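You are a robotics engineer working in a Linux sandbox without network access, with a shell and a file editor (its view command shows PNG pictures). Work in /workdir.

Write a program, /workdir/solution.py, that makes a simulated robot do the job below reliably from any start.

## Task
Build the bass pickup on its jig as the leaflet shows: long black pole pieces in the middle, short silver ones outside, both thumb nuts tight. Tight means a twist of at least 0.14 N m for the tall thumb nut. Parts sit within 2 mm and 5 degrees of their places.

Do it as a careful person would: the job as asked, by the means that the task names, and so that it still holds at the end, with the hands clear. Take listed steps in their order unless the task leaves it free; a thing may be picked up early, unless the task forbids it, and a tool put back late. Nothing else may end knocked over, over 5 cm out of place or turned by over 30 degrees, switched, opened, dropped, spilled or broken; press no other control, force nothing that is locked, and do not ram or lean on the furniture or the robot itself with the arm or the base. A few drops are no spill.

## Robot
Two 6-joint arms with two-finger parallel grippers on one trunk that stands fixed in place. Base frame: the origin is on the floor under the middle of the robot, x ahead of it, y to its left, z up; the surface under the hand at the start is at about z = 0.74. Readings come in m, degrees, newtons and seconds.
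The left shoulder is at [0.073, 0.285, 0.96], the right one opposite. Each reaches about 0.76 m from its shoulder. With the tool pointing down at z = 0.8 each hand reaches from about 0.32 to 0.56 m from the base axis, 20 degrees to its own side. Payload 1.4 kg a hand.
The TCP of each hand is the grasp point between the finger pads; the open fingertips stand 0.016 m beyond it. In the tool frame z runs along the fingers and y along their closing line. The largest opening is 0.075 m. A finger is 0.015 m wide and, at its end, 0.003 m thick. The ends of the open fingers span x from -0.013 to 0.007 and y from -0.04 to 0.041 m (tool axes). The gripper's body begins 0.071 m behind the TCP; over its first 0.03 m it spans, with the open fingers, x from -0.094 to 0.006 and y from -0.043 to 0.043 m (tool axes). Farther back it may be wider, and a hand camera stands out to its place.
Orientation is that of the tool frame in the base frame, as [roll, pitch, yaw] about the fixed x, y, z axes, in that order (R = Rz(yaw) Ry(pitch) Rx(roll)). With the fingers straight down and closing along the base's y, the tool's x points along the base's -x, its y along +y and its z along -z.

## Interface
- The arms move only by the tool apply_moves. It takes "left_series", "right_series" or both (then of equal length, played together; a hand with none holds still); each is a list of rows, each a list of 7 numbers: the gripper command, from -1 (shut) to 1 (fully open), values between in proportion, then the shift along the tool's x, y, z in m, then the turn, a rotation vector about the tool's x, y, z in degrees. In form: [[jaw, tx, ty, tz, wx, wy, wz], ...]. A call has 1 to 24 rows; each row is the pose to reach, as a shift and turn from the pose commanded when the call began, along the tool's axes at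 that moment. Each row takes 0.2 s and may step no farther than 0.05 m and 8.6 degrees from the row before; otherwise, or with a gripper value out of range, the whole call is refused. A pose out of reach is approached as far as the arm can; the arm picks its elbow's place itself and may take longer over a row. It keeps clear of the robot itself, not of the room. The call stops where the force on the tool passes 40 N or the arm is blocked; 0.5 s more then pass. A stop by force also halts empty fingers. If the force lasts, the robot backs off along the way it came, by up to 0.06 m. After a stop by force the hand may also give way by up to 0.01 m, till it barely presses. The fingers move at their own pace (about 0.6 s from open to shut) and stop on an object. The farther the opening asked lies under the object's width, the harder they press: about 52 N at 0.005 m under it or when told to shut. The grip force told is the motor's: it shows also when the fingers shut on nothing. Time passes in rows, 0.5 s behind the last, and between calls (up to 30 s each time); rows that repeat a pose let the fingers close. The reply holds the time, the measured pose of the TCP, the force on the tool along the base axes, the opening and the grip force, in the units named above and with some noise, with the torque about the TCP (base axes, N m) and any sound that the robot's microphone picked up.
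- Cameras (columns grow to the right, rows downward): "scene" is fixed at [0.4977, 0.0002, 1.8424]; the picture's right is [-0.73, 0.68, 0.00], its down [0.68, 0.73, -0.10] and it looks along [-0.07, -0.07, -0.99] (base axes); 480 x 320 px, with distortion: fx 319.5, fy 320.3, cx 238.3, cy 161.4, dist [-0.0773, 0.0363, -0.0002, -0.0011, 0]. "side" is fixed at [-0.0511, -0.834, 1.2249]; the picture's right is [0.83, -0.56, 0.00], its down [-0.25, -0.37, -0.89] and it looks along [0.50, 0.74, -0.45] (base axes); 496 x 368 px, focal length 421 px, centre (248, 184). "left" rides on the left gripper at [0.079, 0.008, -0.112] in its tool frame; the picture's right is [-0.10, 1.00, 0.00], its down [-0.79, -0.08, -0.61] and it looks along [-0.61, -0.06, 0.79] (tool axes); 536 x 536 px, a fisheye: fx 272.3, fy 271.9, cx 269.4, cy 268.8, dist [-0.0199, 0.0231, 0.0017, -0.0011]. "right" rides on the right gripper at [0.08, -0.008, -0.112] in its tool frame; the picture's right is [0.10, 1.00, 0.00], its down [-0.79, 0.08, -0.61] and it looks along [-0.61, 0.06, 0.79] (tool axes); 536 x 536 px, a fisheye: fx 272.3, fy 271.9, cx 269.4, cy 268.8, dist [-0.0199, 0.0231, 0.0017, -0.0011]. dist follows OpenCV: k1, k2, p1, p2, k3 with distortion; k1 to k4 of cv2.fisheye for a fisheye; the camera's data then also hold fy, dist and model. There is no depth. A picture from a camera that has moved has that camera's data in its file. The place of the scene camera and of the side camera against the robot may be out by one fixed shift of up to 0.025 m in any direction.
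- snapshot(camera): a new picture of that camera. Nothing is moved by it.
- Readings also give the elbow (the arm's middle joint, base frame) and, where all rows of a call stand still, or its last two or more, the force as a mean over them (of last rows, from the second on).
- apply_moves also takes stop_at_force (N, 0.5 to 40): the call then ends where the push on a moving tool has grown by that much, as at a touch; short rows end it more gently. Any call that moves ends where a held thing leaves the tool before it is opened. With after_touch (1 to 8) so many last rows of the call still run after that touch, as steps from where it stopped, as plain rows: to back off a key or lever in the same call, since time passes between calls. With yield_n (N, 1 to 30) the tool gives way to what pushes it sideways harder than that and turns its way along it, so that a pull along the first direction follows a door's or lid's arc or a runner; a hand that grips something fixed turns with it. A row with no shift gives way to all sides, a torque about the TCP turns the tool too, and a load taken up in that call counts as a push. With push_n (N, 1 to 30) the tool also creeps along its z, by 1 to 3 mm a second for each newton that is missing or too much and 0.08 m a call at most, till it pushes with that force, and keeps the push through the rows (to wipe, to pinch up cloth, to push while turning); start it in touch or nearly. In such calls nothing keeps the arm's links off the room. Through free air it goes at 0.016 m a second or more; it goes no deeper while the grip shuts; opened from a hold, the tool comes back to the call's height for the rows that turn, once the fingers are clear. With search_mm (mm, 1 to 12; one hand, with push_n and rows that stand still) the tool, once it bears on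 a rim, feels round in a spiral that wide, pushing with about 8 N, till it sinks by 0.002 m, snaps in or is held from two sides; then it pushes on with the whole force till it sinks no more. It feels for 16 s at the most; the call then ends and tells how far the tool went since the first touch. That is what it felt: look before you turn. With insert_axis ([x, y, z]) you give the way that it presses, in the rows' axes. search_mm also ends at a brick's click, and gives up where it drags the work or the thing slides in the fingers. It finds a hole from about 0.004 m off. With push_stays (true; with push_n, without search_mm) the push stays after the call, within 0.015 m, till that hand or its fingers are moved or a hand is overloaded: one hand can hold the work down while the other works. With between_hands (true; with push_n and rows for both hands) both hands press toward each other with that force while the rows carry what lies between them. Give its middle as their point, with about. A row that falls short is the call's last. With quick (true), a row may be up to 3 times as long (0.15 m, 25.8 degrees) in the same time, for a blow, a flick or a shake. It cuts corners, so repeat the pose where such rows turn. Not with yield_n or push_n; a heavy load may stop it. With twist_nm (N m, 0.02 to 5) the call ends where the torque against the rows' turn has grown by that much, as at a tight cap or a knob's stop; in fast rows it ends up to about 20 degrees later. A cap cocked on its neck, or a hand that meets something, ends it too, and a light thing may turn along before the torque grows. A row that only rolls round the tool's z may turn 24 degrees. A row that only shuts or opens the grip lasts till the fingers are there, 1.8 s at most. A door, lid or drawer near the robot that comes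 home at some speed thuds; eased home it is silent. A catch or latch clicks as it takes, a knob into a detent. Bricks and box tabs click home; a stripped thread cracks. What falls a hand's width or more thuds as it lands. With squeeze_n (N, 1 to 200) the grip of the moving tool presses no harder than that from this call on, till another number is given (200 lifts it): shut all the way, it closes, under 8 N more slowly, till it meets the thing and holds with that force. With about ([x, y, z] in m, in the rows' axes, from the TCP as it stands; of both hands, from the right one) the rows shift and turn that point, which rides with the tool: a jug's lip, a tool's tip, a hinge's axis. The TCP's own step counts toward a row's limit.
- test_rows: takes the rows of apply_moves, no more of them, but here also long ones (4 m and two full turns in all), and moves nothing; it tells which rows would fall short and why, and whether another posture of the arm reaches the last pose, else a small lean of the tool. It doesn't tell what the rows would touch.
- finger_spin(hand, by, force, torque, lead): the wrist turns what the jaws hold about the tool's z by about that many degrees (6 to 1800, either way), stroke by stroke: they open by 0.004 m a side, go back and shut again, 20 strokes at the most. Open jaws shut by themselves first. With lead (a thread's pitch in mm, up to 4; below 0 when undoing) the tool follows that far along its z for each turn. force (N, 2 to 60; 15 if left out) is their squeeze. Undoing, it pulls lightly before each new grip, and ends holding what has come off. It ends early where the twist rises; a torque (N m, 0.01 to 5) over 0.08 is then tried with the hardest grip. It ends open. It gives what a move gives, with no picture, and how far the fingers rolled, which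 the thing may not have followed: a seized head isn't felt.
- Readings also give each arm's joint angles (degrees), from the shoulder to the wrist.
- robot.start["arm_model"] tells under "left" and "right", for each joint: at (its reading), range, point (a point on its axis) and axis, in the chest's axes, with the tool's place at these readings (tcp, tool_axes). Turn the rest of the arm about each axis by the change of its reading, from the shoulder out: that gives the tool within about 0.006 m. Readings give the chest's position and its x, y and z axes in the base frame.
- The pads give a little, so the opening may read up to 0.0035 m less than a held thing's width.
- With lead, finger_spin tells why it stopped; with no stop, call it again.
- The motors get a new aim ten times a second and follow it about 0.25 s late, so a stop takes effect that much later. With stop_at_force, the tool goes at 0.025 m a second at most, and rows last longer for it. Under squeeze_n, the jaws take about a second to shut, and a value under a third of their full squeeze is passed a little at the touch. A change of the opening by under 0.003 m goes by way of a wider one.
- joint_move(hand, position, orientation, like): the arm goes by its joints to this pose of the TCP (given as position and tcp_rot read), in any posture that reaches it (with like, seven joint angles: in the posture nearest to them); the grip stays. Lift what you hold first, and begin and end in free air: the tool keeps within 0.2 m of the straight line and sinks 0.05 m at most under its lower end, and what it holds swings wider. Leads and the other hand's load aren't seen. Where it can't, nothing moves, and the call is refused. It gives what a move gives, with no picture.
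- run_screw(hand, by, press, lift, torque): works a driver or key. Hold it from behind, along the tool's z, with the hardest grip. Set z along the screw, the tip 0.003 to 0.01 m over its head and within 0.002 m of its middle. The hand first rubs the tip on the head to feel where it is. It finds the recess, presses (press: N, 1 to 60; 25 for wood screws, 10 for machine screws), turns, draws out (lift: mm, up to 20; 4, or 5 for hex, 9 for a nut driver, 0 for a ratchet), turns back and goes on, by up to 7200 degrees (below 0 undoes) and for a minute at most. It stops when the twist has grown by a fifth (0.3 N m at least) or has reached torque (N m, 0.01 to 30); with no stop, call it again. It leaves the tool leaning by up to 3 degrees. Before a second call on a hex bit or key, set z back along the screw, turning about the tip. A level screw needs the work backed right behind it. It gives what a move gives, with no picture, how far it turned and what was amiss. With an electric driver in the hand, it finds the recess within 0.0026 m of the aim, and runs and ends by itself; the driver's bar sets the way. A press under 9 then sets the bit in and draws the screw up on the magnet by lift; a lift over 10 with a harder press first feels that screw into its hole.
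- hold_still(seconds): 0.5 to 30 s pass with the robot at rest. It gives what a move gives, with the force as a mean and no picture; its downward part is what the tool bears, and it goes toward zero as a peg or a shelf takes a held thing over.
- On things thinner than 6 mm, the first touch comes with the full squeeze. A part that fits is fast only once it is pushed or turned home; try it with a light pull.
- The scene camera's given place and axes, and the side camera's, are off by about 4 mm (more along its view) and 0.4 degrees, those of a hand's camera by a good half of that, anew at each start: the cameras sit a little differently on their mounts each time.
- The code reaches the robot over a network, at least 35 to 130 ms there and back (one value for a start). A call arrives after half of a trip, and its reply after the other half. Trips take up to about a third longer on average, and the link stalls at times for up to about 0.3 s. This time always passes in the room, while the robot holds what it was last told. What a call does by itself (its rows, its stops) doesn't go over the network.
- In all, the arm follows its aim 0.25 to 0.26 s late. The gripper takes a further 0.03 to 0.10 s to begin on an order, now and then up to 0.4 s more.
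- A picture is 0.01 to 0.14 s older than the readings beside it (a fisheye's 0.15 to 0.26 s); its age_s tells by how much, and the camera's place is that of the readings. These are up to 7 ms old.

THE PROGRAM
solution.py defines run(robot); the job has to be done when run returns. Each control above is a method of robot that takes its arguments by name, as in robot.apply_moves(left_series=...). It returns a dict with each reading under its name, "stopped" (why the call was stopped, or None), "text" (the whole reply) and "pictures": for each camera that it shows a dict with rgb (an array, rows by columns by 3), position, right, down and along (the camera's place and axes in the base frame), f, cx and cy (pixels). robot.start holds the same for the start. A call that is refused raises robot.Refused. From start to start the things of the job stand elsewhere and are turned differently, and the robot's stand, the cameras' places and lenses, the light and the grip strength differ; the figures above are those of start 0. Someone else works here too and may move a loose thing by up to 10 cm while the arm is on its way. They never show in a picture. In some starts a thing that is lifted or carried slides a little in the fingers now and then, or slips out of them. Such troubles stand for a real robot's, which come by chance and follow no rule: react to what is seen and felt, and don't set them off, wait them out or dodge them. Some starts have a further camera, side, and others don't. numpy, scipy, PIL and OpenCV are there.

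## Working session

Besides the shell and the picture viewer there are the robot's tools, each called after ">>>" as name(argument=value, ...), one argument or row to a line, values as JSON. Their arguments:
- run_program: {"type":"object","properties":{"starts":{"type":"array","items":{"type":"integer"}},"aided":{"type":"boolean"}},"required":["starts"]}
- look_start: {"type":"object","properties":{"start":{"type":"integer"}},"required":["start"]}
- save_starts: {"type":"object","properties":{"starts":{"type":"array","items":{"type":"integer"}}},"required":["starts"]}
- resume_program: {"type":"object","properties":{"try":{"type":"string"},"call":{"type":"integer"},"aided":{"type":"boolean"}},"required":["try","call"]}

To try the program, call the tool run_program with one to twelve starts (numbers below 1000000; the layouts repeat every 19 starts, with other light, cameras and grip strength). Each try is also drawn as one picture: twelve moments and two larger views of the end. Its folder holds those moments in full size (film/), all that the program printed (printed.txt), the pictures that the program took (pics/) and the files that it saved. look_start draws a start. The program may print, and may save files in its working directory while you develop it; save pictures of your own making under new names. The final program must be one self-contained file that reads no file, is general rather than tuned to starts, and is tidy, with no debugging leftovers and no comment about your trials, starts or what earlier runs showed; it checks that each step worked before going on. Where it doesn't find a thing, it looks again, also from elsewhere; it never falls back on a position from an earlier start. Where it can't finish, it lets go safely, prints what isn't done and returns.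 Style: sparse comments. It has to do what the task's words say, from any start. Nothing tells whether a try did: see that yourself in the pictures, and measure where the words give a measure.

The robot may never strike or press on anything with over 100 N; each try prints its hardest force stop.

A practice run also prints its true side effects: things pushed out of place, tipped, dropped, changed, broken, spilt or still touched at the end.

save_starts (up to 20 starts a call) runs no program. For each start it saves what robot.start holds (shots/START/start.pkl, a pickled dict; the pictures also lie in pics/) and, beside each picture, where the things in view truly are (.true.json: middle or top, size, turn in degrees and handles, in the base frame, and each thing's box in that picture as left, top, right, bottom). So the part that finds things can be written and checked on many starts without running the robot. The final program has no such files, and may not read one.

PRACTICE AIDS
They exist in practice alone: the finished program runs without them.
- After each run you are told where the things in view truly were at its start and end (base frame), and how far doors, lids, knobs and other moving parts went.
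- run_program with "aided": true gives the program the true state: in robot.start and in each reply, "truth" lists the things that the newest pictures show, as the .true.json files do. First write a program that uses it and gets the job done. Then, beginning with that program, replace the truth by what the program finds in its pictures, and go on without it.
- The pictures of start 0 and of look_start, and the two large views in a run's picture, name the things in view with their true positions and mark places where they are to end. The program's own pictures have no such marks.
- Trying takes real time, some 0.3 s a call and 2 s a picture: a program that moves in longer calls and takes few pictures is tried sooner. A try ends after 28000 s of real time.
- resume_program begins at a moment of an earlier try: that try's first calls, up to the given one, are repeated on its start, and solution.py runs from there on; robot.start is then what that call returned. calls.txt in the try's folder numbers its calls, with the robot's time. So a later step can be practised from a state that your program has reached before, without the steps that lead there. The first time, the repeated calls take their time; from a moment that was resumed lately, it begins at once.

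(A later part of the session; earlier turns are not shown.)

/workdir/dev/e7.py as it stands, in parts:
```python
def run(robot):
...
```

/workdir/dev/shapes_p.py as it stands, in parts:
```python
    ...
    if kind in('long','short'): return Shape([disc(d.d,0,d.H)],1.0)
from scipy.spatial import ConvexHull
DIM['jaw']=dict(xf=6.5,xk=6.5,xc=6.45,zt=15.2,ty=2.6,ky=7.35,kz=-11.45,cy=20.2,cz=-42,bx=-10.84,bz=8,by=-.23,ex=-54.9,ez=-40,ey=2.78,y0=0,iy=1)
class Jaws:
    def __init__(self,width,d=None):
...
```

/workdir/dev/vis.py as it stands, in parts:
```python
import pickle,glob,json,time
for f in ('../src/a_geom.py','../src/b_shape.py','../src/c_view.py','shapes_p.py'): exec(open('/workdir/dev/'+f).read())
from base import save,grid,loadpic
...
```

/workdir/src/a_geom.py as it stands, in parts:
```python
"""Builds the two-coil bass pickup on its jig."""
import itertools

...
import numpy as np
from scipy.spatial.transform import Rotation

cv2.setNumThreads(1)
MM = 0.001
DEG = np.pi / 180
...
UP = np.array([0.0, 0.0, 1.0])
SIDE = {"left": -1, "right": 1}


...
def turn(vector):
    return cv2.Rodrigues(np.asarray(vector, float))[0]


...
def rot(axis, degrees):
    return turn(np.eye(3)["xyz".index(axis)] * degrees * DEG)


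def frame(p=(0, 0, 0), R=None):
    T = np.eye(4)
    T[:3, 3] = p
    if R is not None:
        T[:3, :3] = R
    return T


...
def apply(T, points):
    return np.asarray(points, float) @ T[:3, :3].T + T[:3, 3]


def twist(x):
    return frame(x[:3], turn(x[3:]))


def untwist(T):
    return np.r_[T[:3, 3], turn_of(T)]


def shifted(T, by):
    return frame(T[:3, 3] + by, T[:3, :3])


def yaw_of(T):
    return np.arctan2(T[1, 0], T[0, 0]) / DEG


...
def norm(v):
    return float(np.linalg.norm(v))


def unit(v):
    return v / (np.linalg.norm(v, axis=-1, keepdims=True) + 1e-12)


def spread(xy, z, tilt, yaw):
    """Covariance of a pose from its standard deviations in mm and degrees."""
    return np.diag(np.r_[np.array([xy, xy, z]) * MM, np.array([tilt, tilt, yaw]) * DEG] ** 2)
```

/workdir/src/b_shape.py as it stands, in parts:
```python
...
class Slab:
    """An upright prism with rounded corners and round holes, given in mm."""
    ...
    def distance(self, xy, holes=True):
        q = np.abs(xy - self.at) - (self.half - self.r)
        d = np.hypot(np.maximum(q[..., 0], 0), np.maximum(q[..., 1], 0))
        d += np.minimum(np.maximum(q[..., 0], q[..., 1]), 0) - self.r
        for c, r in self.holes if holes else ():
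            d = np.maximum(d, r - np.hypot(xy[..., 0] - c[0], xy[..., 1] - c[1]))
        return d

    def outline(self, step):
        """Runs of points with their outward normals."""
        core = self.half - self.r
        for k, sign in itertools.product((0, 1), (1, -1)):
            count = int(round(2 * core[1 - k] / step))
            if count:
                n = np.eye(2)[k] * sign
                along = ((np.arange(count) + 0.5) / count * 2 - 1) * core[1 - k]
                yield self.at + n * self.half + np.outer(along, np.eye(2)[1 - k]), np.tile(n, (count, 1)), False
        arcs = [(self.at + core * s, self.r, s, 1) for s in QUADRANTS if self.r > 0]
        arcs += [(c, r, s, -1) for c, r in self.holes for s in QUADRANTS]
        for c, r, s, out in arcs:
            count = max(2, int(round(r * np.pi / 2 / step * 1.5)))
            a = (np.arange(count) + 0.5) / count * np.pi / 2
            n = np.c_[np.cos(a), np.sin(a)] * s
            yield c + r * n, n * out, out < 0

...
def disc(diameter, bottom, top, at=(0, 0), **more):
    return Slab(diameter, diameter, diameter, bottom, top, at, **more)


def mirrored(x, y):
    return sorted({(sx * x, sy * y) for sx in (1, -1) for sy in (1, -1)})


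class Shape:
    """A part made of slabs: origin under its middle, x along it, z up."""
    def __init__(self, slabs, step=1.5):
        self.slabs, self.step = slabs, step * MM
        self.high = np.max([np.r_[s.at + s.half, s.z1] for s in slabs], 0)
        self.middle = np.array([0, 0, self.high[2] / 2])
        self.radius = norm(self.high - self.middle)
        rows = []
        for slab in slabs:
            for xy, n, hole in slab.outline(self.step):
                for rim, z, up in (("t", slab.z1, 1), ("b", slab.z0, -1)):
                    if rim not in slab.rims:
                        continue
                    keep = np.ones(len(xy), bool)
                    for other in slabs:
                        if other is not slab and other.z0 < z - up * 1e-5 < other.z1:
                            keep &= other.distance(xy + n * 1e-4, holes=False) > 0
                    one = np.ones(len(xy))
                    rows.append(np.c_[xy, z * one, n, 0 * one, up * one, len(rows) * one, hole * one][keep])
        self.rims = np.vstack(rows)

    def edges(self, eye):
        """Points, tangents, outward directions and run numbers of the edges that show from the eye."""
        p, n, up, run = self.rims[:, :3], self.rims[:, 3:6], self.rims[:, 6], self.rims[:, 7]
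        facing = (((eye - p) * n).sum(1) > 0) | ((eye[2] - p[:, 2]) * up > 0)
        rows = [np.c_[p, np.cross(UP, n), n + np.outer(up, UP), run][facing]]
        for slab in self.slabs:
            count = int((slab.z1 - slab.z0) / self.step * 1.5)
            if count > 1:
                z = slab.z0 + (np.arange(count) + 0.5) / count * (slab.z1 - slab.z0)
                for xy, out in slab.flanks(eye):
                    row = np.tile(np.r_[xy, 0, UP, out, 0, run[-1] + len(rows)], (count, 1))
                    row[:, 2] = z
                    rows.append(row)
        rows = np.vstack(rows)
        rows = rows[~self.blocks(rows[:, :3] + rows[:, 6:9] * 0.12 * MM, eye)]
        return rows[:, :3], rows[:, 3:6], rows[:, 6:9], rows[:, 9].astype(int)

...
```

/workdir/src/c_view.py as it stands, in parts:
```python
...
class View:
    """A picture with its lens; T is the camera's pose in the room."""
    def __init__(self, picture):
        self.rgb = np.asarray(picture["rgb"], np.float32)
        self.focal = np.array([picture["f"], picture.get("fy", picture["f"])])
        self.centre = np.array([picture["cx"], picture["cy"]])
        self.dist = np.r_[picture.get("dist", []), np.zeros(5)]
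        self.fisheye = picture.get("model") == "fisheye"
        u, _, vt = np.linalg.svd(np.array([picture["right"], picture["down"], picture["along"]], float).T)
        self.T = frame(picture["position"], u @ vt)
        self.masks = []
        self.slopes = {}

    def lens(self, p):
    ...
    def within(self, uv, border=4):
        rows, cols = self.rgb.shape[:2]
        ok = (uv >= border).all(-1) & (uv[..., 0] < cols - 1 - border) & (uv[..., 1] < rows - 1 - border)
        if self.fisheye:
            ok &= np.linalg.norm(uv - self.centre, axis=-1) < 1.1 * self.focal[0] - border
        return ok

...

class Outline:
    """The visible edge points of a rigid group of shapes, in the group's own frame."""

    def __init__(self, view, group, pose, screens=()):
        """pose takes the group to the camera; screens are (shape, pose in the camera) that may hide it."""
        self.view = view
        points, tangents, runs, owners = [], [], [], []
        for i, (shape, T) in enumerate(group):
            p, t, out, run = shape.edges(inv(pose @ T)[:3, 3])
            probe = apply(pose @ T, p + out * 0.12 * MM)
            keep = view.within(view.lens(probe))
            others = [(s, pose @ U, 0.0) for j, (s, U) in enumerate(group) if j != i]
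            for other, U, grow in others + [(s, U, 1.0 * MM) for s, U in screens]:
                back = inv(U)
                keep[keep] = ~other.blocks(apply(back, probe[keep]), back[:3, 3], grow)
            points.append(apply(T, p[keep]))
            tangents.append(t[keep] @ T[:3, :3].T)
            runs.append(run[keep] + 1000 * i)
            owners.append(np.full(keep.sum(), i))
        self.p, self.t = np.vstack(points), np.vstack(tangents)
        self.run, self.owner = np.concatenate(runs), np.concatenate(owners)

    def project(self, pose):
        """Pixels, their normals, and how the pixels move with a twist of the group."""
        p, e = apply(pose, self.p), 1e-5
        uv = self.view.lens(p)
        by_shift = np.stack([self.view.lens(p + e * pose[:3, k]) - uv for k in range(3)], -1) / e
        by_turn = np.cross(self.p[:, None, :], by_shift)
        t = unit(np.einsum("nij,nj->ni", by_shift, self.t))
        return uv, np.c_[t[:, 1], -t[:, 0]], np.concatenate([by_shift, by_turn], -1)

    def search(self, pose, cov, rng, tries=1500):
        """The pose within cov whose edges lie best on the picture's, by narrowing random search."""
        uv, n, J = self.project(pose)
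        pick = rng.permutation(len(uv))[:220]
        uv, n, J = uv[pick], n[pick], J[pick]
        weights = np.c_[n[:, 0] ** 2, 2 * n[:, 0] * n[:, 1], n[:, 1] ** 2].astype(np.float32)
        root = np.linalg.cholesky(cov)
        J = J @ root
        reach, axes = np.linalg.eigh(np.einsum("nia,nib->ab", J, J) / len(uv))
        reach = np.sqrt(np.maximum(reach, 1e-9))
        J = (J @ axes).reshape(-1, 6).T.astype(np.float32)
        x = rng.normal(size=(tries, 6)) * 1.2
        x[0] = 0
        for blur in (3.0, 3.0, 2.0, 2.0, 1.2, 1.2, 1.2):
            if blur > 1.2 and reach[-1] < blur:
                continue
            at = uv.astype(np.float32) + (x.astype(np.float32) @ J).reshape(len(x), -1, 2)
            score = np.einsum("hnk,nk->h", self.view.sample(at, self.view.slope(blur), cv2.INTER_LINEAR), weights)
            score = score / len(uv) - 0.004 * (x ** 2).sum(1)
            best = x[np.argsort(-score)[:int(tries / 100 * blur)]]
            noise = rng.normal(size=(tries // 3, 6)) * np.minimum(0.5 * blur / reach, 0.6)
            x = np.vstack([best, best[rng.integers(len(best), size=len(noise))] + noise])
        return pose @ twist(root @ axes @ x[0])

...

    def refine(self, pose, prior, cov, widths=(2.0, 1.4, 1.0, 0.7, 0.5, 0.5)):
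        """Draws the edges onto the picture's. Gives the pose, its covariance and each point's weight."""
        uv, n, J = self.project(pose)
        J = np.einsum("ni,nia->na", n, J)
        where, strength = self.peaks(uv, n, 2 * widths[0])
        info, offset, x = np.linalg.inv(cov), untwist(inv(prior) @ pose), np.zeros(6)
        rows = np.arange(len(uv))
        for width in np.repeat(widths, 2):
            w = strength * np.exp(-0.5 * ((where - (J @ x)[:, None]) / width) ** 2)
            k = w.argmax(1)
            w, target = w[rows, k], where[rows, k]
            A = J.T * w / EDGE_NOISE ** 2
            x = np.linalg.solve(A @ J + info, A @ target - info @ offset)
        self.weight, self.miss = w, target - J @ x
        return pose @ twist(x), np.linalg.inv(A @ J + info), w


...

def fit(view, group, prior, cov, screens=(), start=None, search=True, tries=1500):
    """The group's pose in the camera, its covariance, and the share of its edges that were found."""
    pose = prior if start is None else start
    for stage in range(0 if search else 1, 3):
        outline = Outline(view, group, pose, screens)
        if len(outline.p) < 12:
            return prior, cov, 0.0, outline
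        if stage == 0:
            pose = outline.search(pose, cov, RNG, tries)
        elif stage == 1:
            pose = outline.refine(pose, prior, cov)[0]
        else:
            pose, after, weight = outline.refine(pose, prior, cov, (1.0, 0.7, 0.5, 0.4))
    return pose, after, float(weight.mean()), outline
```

View /workdir/v/a.png

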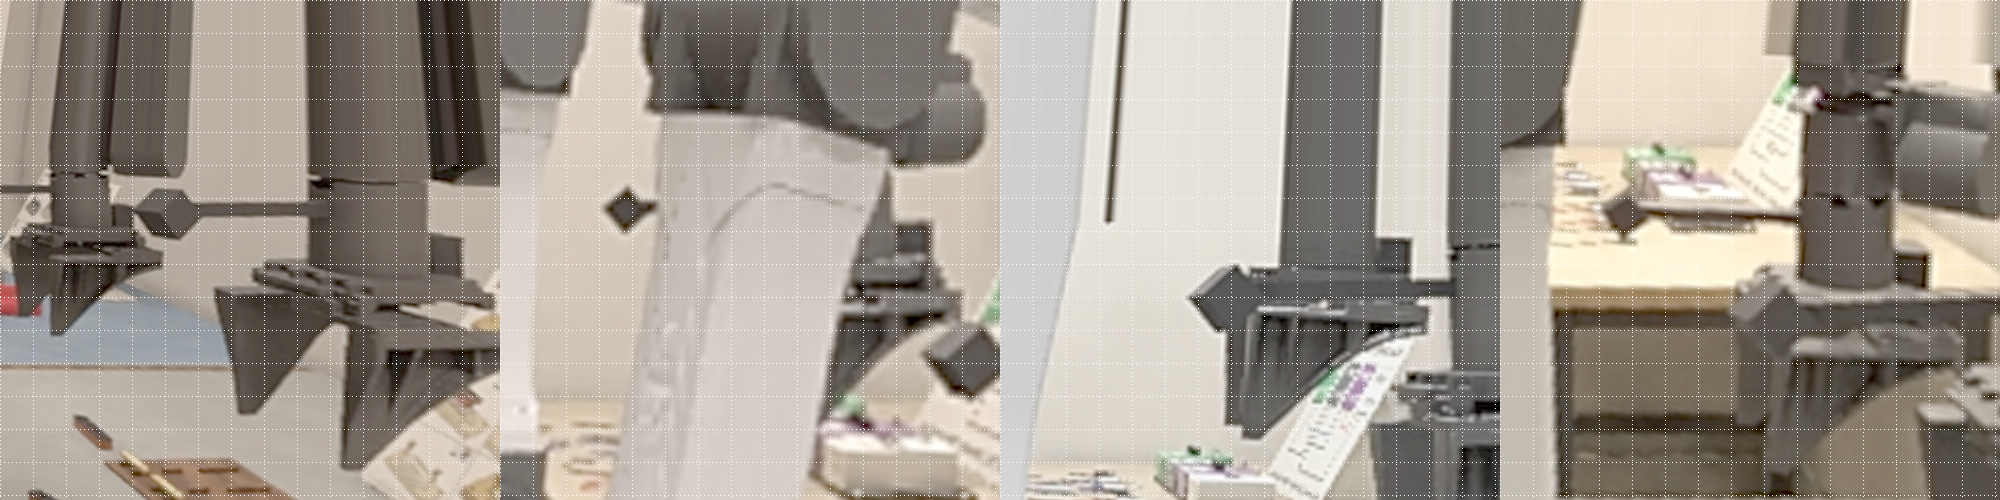

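```bash
cd /workdir/src; python3 - <<'E'
s=open('a_geom.py').read()
s=s.replace("from scipy.spatial.transform import Rotation\n","from scipy.spatial import ConvexHull\nfrom scipy.spatial.transform import Rotation\n")
s=s.replace('''def shifted(T, by):
    return frame(T[:3, 3] + by, T[:3, :3])
''','''def adjoint(T):
    A = np.zeros((6, 6))
    A[:3, :3] = A[3:, 3:] = T[:3, :3]
    A[:3, 3:] = np.cross(T[:3, 3], T[:3, :3].T).T
    return A


def shifted(T, by):
    return frame(T[:3, 3] + by, T[:3, :3])


def raised(T, mm):
    return shifted(T, UP * mm * MM)


def place(x=0.0, y=0.0, z=0.0, yaw=0.0):
    """A level frame from mm and degrees."""
    return frame(np.array([x, y, z]) * MM, rot("z", yaw))


def levelled(T, z):
    return frame((*T[:2, 3], z), rot("z", yaw_of(T)))
''')
s=s[:s.index("def spread")]+'''def sigmas(*values):
    """Covariance of a pose from six standard deviations in mm and degrees."""
    return np.diag((np.array(values, float) * UNITS) ** 2)


def spread(xy, z, tilt, yaw):
    return sigmas(xy, xy, z, tilt, tilt, yaw)
'''
s=s.replace('SIDE = {"left": -1, "right": 1}\n','UNITS = np.array([MM] * 3 + [DEG] * 3)\nSIDE = {"left": -1, "right": 1}\n')
open('a_geom.py','w').write(s)

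s=open('b_shape.py').read()
s+='''
    def clearance(self, points):
        """How far the points are from the part, if they come down from above."""
        return np.min([np.maximum(s.distance(points[..., :2], holes=False), points[..., 2] - s.z1)
                       for s in self.slabs], 0)


class Jaws:
    """The fingers and the gripper's body in the tool frame, as the hand's camera sees them."""
    middle, radius = np.zeros(3), 1.0

    def __init__(self, width):
        inner, tip, kink, corner = (6.5, 0, 15.2), (6.5, 2.6, 15.2), (6.5, 7.35, -11.45), (6.45, 20.2, -42)
        heel, back = (-10.84, -0.23, 8), (-54.9, 2.78, -40)
        waist = [kink, (6.5, 0, -11.45), (-22, 0, -11.45), (-15, 7.35, -11.45)]
        blocks = [waist + [inner, tip, heel, (-1, 0, 15.2), (-1, 1.5, 15.2)],
                  waist + [corner, back, (6.5, 4, -56), (6.5, 27, -56), (-60, 0, -56), (-60, 20, -56)]]
        lines = [(tip, kink, 0.1, 0.9, 16), (kink, corner, 0.08, 0.85, 24), (inner, tip, 0.3, 0.7, 3),
                 (heel, back, 0.1, 0.8, 30)]
        self.hulls = [ConvexHull(np.array(list(itertools.product((-94, 6), (-47, 47), (-56, -200)))) * MM).equations]
        rows = []
        for side in (1, -1):
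            def put(p):
                return (np.array(p, float) * MM + [0, width / 2, 0]) * [1, side, 1]
            for a, b, start, end, count in lines:
                a, b = put(a), put(b)
                rows.append(np.c_[a + np.outer(np.linspace(start, end, count), b - a), np.tile(unit(b - a), (count, 1))])
            self.hulls += [ConvexHull(put(block)).equations for block in blocks]
        self.rows = np.vstack(rows)

    def edges(self, eye):
        return self.rows[:, :3], self.rows[:, 3:], np.zeros((len(self.rows), 3))

    def blocks(self, points, eye, grow=0.0):
        hidden = np.zeros(len(points), bool)
        for planes in self.hulls:
            a, b = points @ planes[:, :3].T + planes[:, 3] - grow, planes[:, :3] @ eye + planes[:, 3] - grow
            t = a / np.where(np.abs(a - b) < 1e-12, 1e-12, a - b)
            hidden |= np.where(a > 0, np.where(b > 0, 2, t), 0).max(1) < np.where(b > 0, t, 1).min(1)
        return hidden


# ---------------------------------------------------------------- the parts

def bores(places, diameter):
    return [(*p, diameter) for p in places]


STUDS, PINS = mirrored(60, 0), mirrored(39.5, 16)
INNER, OUTER = mirrored(9.5, 16), mirrored(28.5, 16)
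RACK_HOLES = mirrored(15, 17) + mirrored(45, 17)
COIL_HOLES = bores(mirrored(9.5, 0) + mirrored(28.5, 0), 10)
JIG_TOP, STUD_TOP, PLATE_TOP, PIN_TOP = 18.1, 32.9, 1.6, 19.0


def pole(length):
    return Shape([disc(9.5, 1, length - 1, rims=""), disc(8.9, 0.6, length - 0.6)], 1.0)


SHAPES = {
    "jig": Shape([Slab(184.1, 79.8, 0, 0, JIG_TOP)] + [disc(4.8, JIG_TOP, STUD_TOP, p) for p in STUDS]
                 + [disc(6.8, JIG_TOP, 19.2, p, rims="t") for p in mirrored(82, 29.8)], 2.0),
    "tray": Shape([Slab(130, 170.4, 0, 0, 5.4)]
                  + [Slab(4.7, 21.7, 0, 5.4, 14, (x, 63.6)) for x in (-45, -20, 20, 45)]
                  + [Slab(5.7, w, 0, 5.4, 14, (x, y)) for x in (-25, 25) for y, w in ((20.6, 23.6), (-39.7, 49.8))], 2.5),
    "rack": Shape([Slab(121.8, 61.9, 4, 5, 12.1, holes=bores(RACK_HOLES, 10.6), rims="t"),
                   Slab(121.8, 61.9, 0, 0, 5, rims="b")], 2.0),
    "plate": Shape([Slab(98, 59, 4.2, 0, PLATE_TOP), Slab(137, 17.1, 6.1, 0, PLATE_TOP, holes=bores(STUDS, 5.5))]
                   + [disc(2.5, PLATE_TOP, PIN_TOP, p) for p in PINS]
                   + [Slab(6, 1.5, 0, PLATE_TOP, 4.8, p) for p in mirrored(19, 11.7)]),
    "spacer": Shape([Slab(48, 8, 0, 0, 5.9, holes=bores(mirrored(16, 0), 3.3))], 1.0),
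    "bar": Shape([Slab(69, 21, 0, 0, 6)], 1.2),
    "coil": Shape([Slab(90, 20.7, 9.1, 11.4, 12.6, holes=COIL_HOLES + bores(mirrored(39.5, 0), 3.6), rims="t"),
                   Slab(88, 18.7, 9.1, 1.2, 11.4, holes=COIL_HOLES, rims=""), Slab(90, 20.7, 9.1, 0, 1.2, rims="b")]),
    "long pole": pole(28),
    "short pole": pole(25),
    "shell": Shape([Slab(98.1, 59.1, 4.2, 0, 21.5, holes=bores(INNER + OUTER, 10.4)),
                    Slab(137, 17.1, 6.2, 0, 3, holes=bores(STUDS, 5.5))]),
    "nut": Shape([disc(11.5, 0, 19), disc(20, 19, 28.5)], 1.2),
}
'''
s=s.replace("rows.append(np.c_[xy, z * one, n, 0 * one, up * one, len(rows) * one, hole * one][keep])","rows.append(np.c_[xy, z * one, n, 0 * one, up * one][keep])")
s=s.replace("for xy, n, hole in slab.outline(self.step):","for xy, n in slab.outline(self.step):")
s=s.replace("np.tile(n, (count, 1)), False","np.tile(n, (count, 1))").replace("yield c + r * n, n * out, out < 0","yield c + r * n, n * out")
s=s.replace('"""Points, tangents, outward directions and run numbers of the edges that show from the eye."""','"""Points, tangents and outward directions of the edges that show from the eye."""')
s=s.replace("p, n, up, run = self.rims[:, :3], self.rims[:, 3:6], self.rims[:, 6], self.rims[:, 7]","p, n, up = self.rims[:, :3], self.rims[:, 3:6], self.rims[:, 6]")
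s=s.replace("n + np.outer(up, UP), run][facing]","n + np.outer(up, UP)][facing]").replace("np.r_[xy, 0, UP, out, 0, run[-1] + len(rows)]","np.r_[xy, 0, UP, out, 0]")
s=s.replace("return rows[:, :3], rows[:, 3:6], rows[:, 6:9], rows[:, 9].astype(int)","return rows[:, :3], rows[:, 3:6], rows[:, 6:9]")
open('b_shape.py','w').write(s)

s=open('c_view.py').read()
a=s.index('class Outline:');b=s.index('    def project')
s=s[:a]+'''class Outline:
    """The edge points of a shape that a picture can show, in the shape's own frame."""

    def __init__(self, view, shape, pose, screens=()):
        """pose takes the shape to the camera; screens are (shape, pose in the camera) that may hide it."""
        self.view = view
        p, t, out = shape.edges(inv(pose)[:3, 3])
        probe = apply(pose, p + out * 0.12 * MM)
        keep = view.within(view.lens(probe))
        for other, T in screens:
            back = inv(T)
            keep[keep] = ~other.blocks(apply(back, probe[keep]), back[:3, 3], 0.8 * MM * isinstance(other, Jaws))
        self.p, self.t = p[keep], t[keep]

'''+s[b:]
s=s.replace("twist of the group","twist of the shape").replace("        self.masks = []\n","")
s=s[:s.index('def fit(')]+'''Match = collections.namedtuple("Match", "pose cov quality outline")


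def fit(view, shape, prior, cov, screens=(), tries=1200):
    """The shape's pose in the camera, its covariance, and the share of its edges that were found."""
    pose = prior
    for stage in range(4):
        outline = Outline(view, shape, pose, screens)
        if len(outline.p) < 12:
            return Match(prior, cov, 0.0, outline)
        if stage < 2:
            reach = outline.reach(pose, cov)
            if reach > (1.0, 6.0)[stage]:
                pose = outline.search(pose, cov * (1, 3 / reach)[stage] ** 2, int(tries * np.clip(reach / 5, 0.4, 4)))
        else:
            pose, after, weight = outline.refine(pose, prior, cov, ((2, 1.4, 1, 0.7, 0.5), (1, 0.7, 0.5, 0.4))[stage - 2])
    return Match(pose, after, float(weight.mean()), outline)
'''
s=s.replace('''    def search(self, pose, cov, rng, tries=1500):''','''    def reach(self, pose, cov):
        """How many pixels the edges may be off."""
        J = self.project(pose)[2]
        return np.sqrt(np.einsum("nia,ab,nib->", J, cov, J) / len(J))

    def search(self, pose, cov, tries):''').replace("rng.","RNG.")
s=s.replace("def refine(self, pose, prior, cov, widths=(2.0, 1.4, 1.0, 0.7, 0.5, 0.5)):","def refine(self, pose, prior, cov, widths):")
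open('c_view.py','w').write(s)
s=open('a_geom.py').read().replace("import itertools","import collections\nimport itertools");open('a_geom.py','w').write(s)
E
cat > d_world.py <<'E'


# ---------------------------------------------------------------- what is known

STATES = 300
PICTURE_ERROR = spread(0.06, 0.06, 0.05, 0.04)


class Pose:
    """A frame, and how it changes with the errors of all that is estimated."""

    def __init__(self, T, H):
        self.T, self.H = T, H

    def __matmul__(self, other):
        if isinstance(other, Pose):
            return Pose(self.T @ other.T, adjoint(inv(other.T)) @ self.H + other.H)
        return Pose(self.T @ other, adjoint(inv(other)) @ self.H)

    def inv(self):
        return Pose(inv(self.T), -adjoint(self.T) @ self.H)


def known(T):
    return Pose(T, np.zeros((6, STATES)))


class World:
    """One Kalman filter over the arms' errors, the cameras' mounts and the things' poses."""

    def __init__(self):
        self.P = np.zeros((STATES, STATES))
        self.owners, self.things, self.used = [], [], 0

    def allot(self, owner, cov):
        at = slice(self.used, self.used + len(cov))
        self.used = at.stop
        self.P[at, at] = cov
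        self.owners.append(owner)
        return at

    def cov(self, pose):
        return pose.H @ self.P @ pose.H.T

    def learn(self, pose, before, T, after):
        """The pose, so far known within before, is found to be T within after."""
        gain = np.linalg.solve(before, pose.H @ self.P).T
        change = gain @ untwist(inv(pose.T) @ T)
        self.P -= gain @ (before - after) @ gain.T
        self.P = (self.P + self.P.T) / 2
        for owner in self.owners:
            owner.correct(change[owner.at])

    def assume(self, pose, T, cov):
        before = self.cov(pose) + PICTURE_ERROR * 0.01
        gain = before @ np.linalg.inv(before + cov)
        self.learn(pose, before, pose.T @ twist(gain @ untwist(inv(pose.T) @ T)), before - gain @ before)

    def all(self, *kinds):
        return [t for t in self.things if t.kind in kinds]

    def screens(self, camera, thing, T):
        """What may hide the thing at T in the camera."""
        back, centre = inv(camera.T), apply(T, thing.shape.middle)
        found = []
        for other in self.things:
            U = back @ other.T
            c = apply(U, other.shape.middle)
            if other is not thing and not other.lost and (
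                    norm(unit(c) - unit(centre)) < 1.3 * (other.shape.radius / norm(c) + thing.shape.radius / norm(centre))):
                found.append((other.shape, U))
        return found

    def match(self, view, thing, slack=0.0):
        seen = view.camera().inv() @ thing.pose
        before = self.cov(seen) + PICTURE_ERROR + slack
        screens = view.screens + self.screens(view.camera(), thing, seen.T)
        return seen, before, fit(view, thing.shape, seen.T, before, screens)

    def observe(self, view, thing, *slacks, least=0.35):
        """Corrects the estimate by the thing's edges; the slacks say how it may have moved. Gives the quality."""
        seen, before, best = self.match(view, thing)
        taken = None
        for slack in slacks:
            if best.quality < 0.72:
                wider = self.match(view, thing, slack)
                if wider[2].quality > max(best.quality + 0.06, least):
                    (seen, before, best), taken = wider, slack
        if best.quality < least:
            return best.quality
        if taken is not None:
            thing.loosen(taken)
        if (np.abs(untwist(inv(seen.T) @ best.pose)) > np.array([3, 3, 3, 1.5, 1.5, 1.5]) * UNITS).any():
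            self.learn(seen, before, best.pose, before)
            seen = view.camera().inv() @ thing.pose
            before = self.cov(seen) + PICTURE_ERROR
            pose, after, _ = best.outline.refine(best.pose, seen.T, before, (0.7, 0.5, 0.4))
            best = best._replace(pose=pose, cov=after)
        self.learn(seen, before, best.pose, best.cov)
        return best.quality


class Frame:
    """An estimated frame, in the room or in a hand."""

    def __init__(self, world, T, cov):
        self.world, self.local, self.hand = world, T, None
        self.at = world.allot(self, cov)

    def correct(self, change):
        self.local = self.local @ twist(change)

    @property
    def pose(self):
        own = known(self.local)
        own.H[:, self.at] = np.eye(6)
        return self.hand.pose @ own if self.hand else own

    @property
    def T(self):
        return self.hand.T @ self.local if self.hand else self.local

    def loosen(self, cov):
        self.world.P[self.at, self.at] += cov

    def put(self, pose, cov, hand=None):
        """From now on it is at this pose, give or take cov, and moves with the hand."""
        P = self.world.P
        pose = hand.pose.inv() @ pose if hand else pose
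        across = pose.H @ P
        own = across @ pose.H.T + cov
        P[self.at], P[:, self.at] = across, across.T
        P[self.at, self.at] = own
        self.local, self.hand = pose.T, hand


class Thing(Frame):
    def __init__(self, world, kind, T, cov):
        super().__init__(world, T, cov)
        self.kind, self.shape = kind, SHAPES[kind]
        self.seat, self.lost = None, False
        world.things.append(self)

    @property
    def centre(self):
        return apply(self.T, self.shape.middle)
E
cat > e_arm.py <<'E'


# ---------------------------------------------------------------- the arms

LOWEST = np.array([-148, -88, 30, -88, 2, -118.0])
HIGHEST = np.array([173, 118, 175, 88, 178, 118.0])
WRIST = np.array([[0, 0, 1.0], [0, 1, 0], [-1, 0, 0]])
LINKS = [(0.02, 0, 0), (0, 0, 0.264), (0.245, 0, 0.06), (0.074, 0, 0), (0, 0, 0), (0.1663, 0, -0.044)]
BACKLASH = np.array([0.16, 0.04, 0.02, 0.02, 0.08, 0.1])
FRICTION = np.array([0.4, 1.0, 0.9, 0.6, 0.5, 0.6])
NUDGE_ERROR = np.array([0.06, 0.1, 0.15, 0.08, 0.08, 0.1])
SUBSETS = np.array(list(itertools.product((0, 1), repeat=6)), float)


def shoulder(side):
    return np.array([0.06, -0.3 * side, 0.96])


def forward(side, q):
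    """The tool's frame, and its twist for a degree of each joint."""
    axes = np.array([(0, 0, side), (0, 1, 0), (0, 1, 0), (0, 1, 0), (0, 0, -side), (side, 0, 0)], float)
    R, p, lines = np.eye(3), shoulder(side), []
    for axis, angle, link in zip(axes, q - np.array([0, 0, 90, 0, 90, 0]), LINKS):
        lines.append(np.r_[p, R @ axis])
        R = R @ turn(axis * angle * DEG)
        p = p + R @ link
    R, lines = R @ WRIST, np.array(lines)
    return frame(p, R), np.c_[np.cross(lines[:, 3:], p - lines[:, :3]) @ R, lines[:, 3:] @ R].T * DEG


def inverse(side, T):
    """Joint angles for one or many tool frames. Out of reach, the elbow comes out straight."""
    R = T[..., :3, :3]
    w = T[..., :3, 3] - R @ [0.044, 0, 0.1663] - shoulder(side)
    a = np.arctan2(w[..., 1], w[..., 0])
    c, s = np.cos(a)[..., None], np.sin(a)[..., None]
    M = R @ WRIST.T
    ahead, across = c * M[..., 0, :] + s * M[..., 1, :], c * M[..., 1, :] - s * M[..., 0, :]
    pitch = np.arctan2(-M[..., 2, 0], ahead[..., 0])
    x, z = np.hypot(w[..., 0], w[..., 1]) - 0.02 - 0.074 * np.cos(pitch), w[..., 2] + 0.074 * np.sin(pitch)
    d, upper, lower = np.hypot(x, z), 0.264, np.hypot(0.245, 0.06)
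    lift = np.pi / 2 - np.arctan2(z, x) - np.arccos(np.clip((upper ** 2 + d * d - lower ** 2) / (2 * upper * d), -1, 1))
    elbow = np.arccos(np.clip((d * d - upper ** 2 - lower ** 2) / (2 * upper * lower), -1, 1)) + np.arctan2(0.06, 0.245)
    return np.stack([side * a, lift, elbow, pitch - lift - elbow + np.pi / 2,
                     np.pi / 2 - side * np.arcsin(np.clip(across[..., 0], -1, 1)),
                     side * np.arctan2(-across[..., 2], across[..., 1])], -1) / DEG


def downward(yaw, pitch=0.0):
    """Fingers down, closing level, their tips leaning toward the yaw by the pitch."""
    return rot("z", yaw) @ rot("y", 180 - pitch)


def read_pose(reply, name):
    return frame(reply[name + "_position"], Rotation.from_euler("xyz", reply[name + "_tcp_rot"], degrees=True).as_matrix())


class Stuck(Exception):
    pass


class Arm:
    """Moves in true places; its joint readings are off by errors that the world's filter follows."""

    def __init__(self, robot, world, name):
        self.robot, self.world, self.name, self.side = robot, world, name, SIDE[name]
        self.error = np.zeros(18)  # offset, give under load and backlash of each joint
        self.at = world.allot(self, np.diag(np.r_[1.5, 1.3, 1.5, 2.2, 2.2, 2.2, 0.01, 2, 3, 4, 4, 3, BACKLASH] ** 2))
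        self.friction = np.array([FRICTION, FRICTION])
        self.q, self.held, self.opening = None, None, 0.075
        self.take(robot.start)
        self.sent = self.q.copy()
        view = View(robot.start["pictures"][name])
        self.mount = Frame(world, inv(read_pose(robot.start, name)) @ view.T, spread(2.3, 2.3, 0.15, 0.15))
        self.mount.hand = self

    def correct(self, change):
        self.error += change
        self.bias = self.by_error @ self.error
        self.T, self.J = forward(self.side, self.q + self.bias)

    @property
    def pose(self):
        pose = known(self.T)
        pose.H[:, self.at] = self.J @ self.by_error
        return pose

    def load(self, q):
        T, J = forward(self.side, q)
        return T[2, :3] @ (J[:3] + np.cross(J[3:].T, [0, 0, -0.1]).T) / DEG

    def take(self, reply):
        self.reply, self.width = reply, reply[self.name + "_gripper_width"]
        q = np.array(reply[self.name + "_joint angles"], float)[[0, 1, 3, 4, 5, 6]]
        T, J = forward(self.side, q)
        weight = 1 / (np.array([0.1] * 3 + [0.04] * 3) * UNITS)
        A = J * weight[:, None]
        q += np.linalg.solve(A.T @ A + np.eye(6) / 0.04 ** 2, A.T @ (untwist(inv(T) @ read_pose(reply, self.name)) * weight))
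        if self.q is not None:
            moved, P, i = q - self.q, self.world.P, np.arange(self.at.start, self.at.stop)
            self.error[12:] = np.clip(self.error[12:] - moved * (np.abs(moved) > 0.06), -BACKLASH, BACKLASH)
            keep = np.where(np.abs(moved) > 2 * BACKLASH + 0.1, 0, 0.8)
            P[i[12:]] *= keep[:, None]
            P[:, i[12:]] *= keep
            P[i[12:], i[12:]] += (0.3 * BACKLASH + 0.02) ** 2
            P[i[:6], i[:6]] += 0.006 ** 2 * (np.abs(moved) + np.abs(moved).mean())
        self.q = q
        self.by_error = np.c_[np.eye(6), np.diag(self.load(q)), np.eye(6)]
        self.correct(0.0)

    def angles(self, T):
        """The joint readings at which the tool truly is at T."""
        q = inverse(self.side, T)
        return q - self.error[:6] - self.error[6:12] * self.load(q)

    def margin(self, T):
        q = inverse(self.side, T) - self.error[:6]
        return np.minimum(q - LOWEST, HIGHEST - q).min(-1)

    def play(self, rows, opening=None, **options):
        """Sends joint angles, a row for each."""
        self.opening = self.opening if opening is None else opening
        jaw = float(np.clip(self.opening / 0.0375 - 1, -1, 1))
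        for i in range(0, len(rows), 24):
            part = np.clip(rows[i:i + 24], LOWEST - [0, 0, 12, 0, 0, 0], HIGHEST)
            back = inv(forward(self.side, self.sent)[0])
            series = [[jaw, *map(float, untwist(back @ forward(self.side, q)[0]) / np.array([1] * 3 + [DEG] * 3))] for q in part]
            reply = self.robot.apply_moves(**{self.name + "_series": series}, **options)
            self.sent = part[-1]
            self.take(reply)
            if reply["stopped"]:
                self.sent = self.q.copy()
                raise Stuck(reply["stopped"])

    def steps(self, waypoints, speed=1.0):
        """Rows that lead through the waypoints, in steps that the robot takes."""
        way = np.array([self.sent, *waypoints])
        way = np.vstack([np.linspace(a, b, int(np.abs(b - a).max() / 3) + 2)[:-1] for a, b in zip(way, way[1:])] + [way[-1]])
        frames = [forward(self.side, q)[0] for q in way]
        x = np.array([untwist(inv(a) @ b) for a, b in zip(frames, frames[1:])])
        cost = np.maximum(np.linalg.norm(x[:, :3], axis=1) / 0.042, np.linalg.norm(x[:, 3:], axis=1) / (8 * DEG)) / speed
        done = np.r_[0, np.cumsum(cost + 1e-9)]
        at = np.linspace(0, done[-1], int(done[-1]) + 2)[1:]
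        return np.stack([np.interp(at, done, way[:, j]) for j in range(6)], 1)

    def drag(self, direction):
        """How far the command has to lead for the joints to move."""
        return np.where(direction > 0, self.friction[0], -self.friction[1]) * (direction != 0)

    def go(self, *frames, speed=1.0, opening=None):
        """Through the frames by the joints, leading each joint by its friction."""
        goals = [self.angles(T) for T in frames]
        rows = self.steps(goals, speed)
        last = goals[-1] - (goals[-2] if len(goals) > 1 else self.q)
        direction = np.sign(last) * (np.abs(last) > 0.3)
        lead = goals[-1] + self.drag(direction) * 0.85
        self.play([*rows[:-1], goals[-1], lead, lead, goals[-1]], opening)
        self.adapt(direction * (np.abs(last) > 2), goals[-1] - self.q, 0.3)

    def adapt(self, direction, short, rate):
        for k, sign in enumerate((1, -1)):
            change = np.clip(sign * short, -0.5, 0.5) * rate * (direction == sign)
            self.friction[k] = np.clip(self.friction[k] + change, 0.3 * FRICTION, 2.5 * FRICTION)

    def line(self, T, speed=0.5, opening=None):
        x = untwist(inv(self.T) @ T)
        count = int(norm(x[:3]) / 0.015) + 1
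        self.go(*[self.T @ twist(x * (i + 1) / count) for i in range(count)], speed=speed, opening=opening)

    def nudge(self, change):
        """Small joint moves: a short kick frees a joint from its friction for a moment."""
        direction = np.sign(change)
        change = change + (direction * BACKLASH + self.error[12:]).clip(-2 * BACKLASH, 2 * BACKLASH) * (direction != 0)
        goal, drag, far = self.q + change, self.drag(direction), np.abs(change) > 0.55
        kick = np.where(far, goal + 0.85 * drag, self.q + drag + 2.5 * change)
        rows = [*self.steps([np.where(far, kick, self.q)])] * int(far.any())
        self.play([*rows, kick, goal, goal])
        self.adapt(direction * ~far, goal - self.q, 0.6)

    def best_nudge(self, miss, by_joint):
        """The joint moves that leave the least error, given that each moved joint lands a little off."""
        A = by_joint[None] * SUBSETS[:, None, :]
        size = (by_joint ** 2).sum(0)
        change = np.linalg.solve(A.transpose(0, 2, 1) @ A + np.diag(0.003 * size + 1e-6), (miss @ A)[..., None])[..., 0]
        left = ((change @ by_joint.T - miss) ** 2).sum(1)
        scatter = SUBSETS * NUDGE_ERROR ** 2 + np.minimum(0.35 * np.abs(change), 0.2) ** 2
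        k = np.argmin(left + 0.6 * scatter @ size)
        return change[k] * SUBSETS[k]

    def settle(self, T, tolerance, tries=6):
        """Nudges the tool to T, within tolerances in mm and degrees along the room's axes."""
        for _ in range(tries):
            weigh = np.kron(np.eye(2), self.T[:3, :3]) / (np.array(tolerance) * UNITS)[:, None]
            miss = weigh @ untwist(inv(self.T) @ T)
            change = self.best_nudge(miss, weigh @ self.J)
            if np.abs(miss).max() < 1 or not change.any():
                return
            self.nudge(change)

    def grip(self, opening, **options):
        self.play([self.sent] * 2, opening, **options)

    def view(self, picture=None):
        view = View(picture or self.robot.snapshot(camera=self.name)["pictures"][self.name])
        view.camera = lambda: self.mount.pose
        view.screens = [(Jaws(self.width), inv(self.mount.local))]
        return view

    def find_mount(self, view):
        """The fingers in the picture tell where the camera sits on the hand."""
        seen = self.mount.pose.inv() @ self.pose
        before = self.world.cov(seen) + spread(0.25, 0.25, 0.05, 0.05)
        best = fit(view, Jaws(self.width), seen.T, before, tries=3000)
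        if best.quality > 0.6:
            self.world.learn(seen, before, best.pose, best.cov)
        return best.quality > 0.6
E
```

```text
(no output)
```

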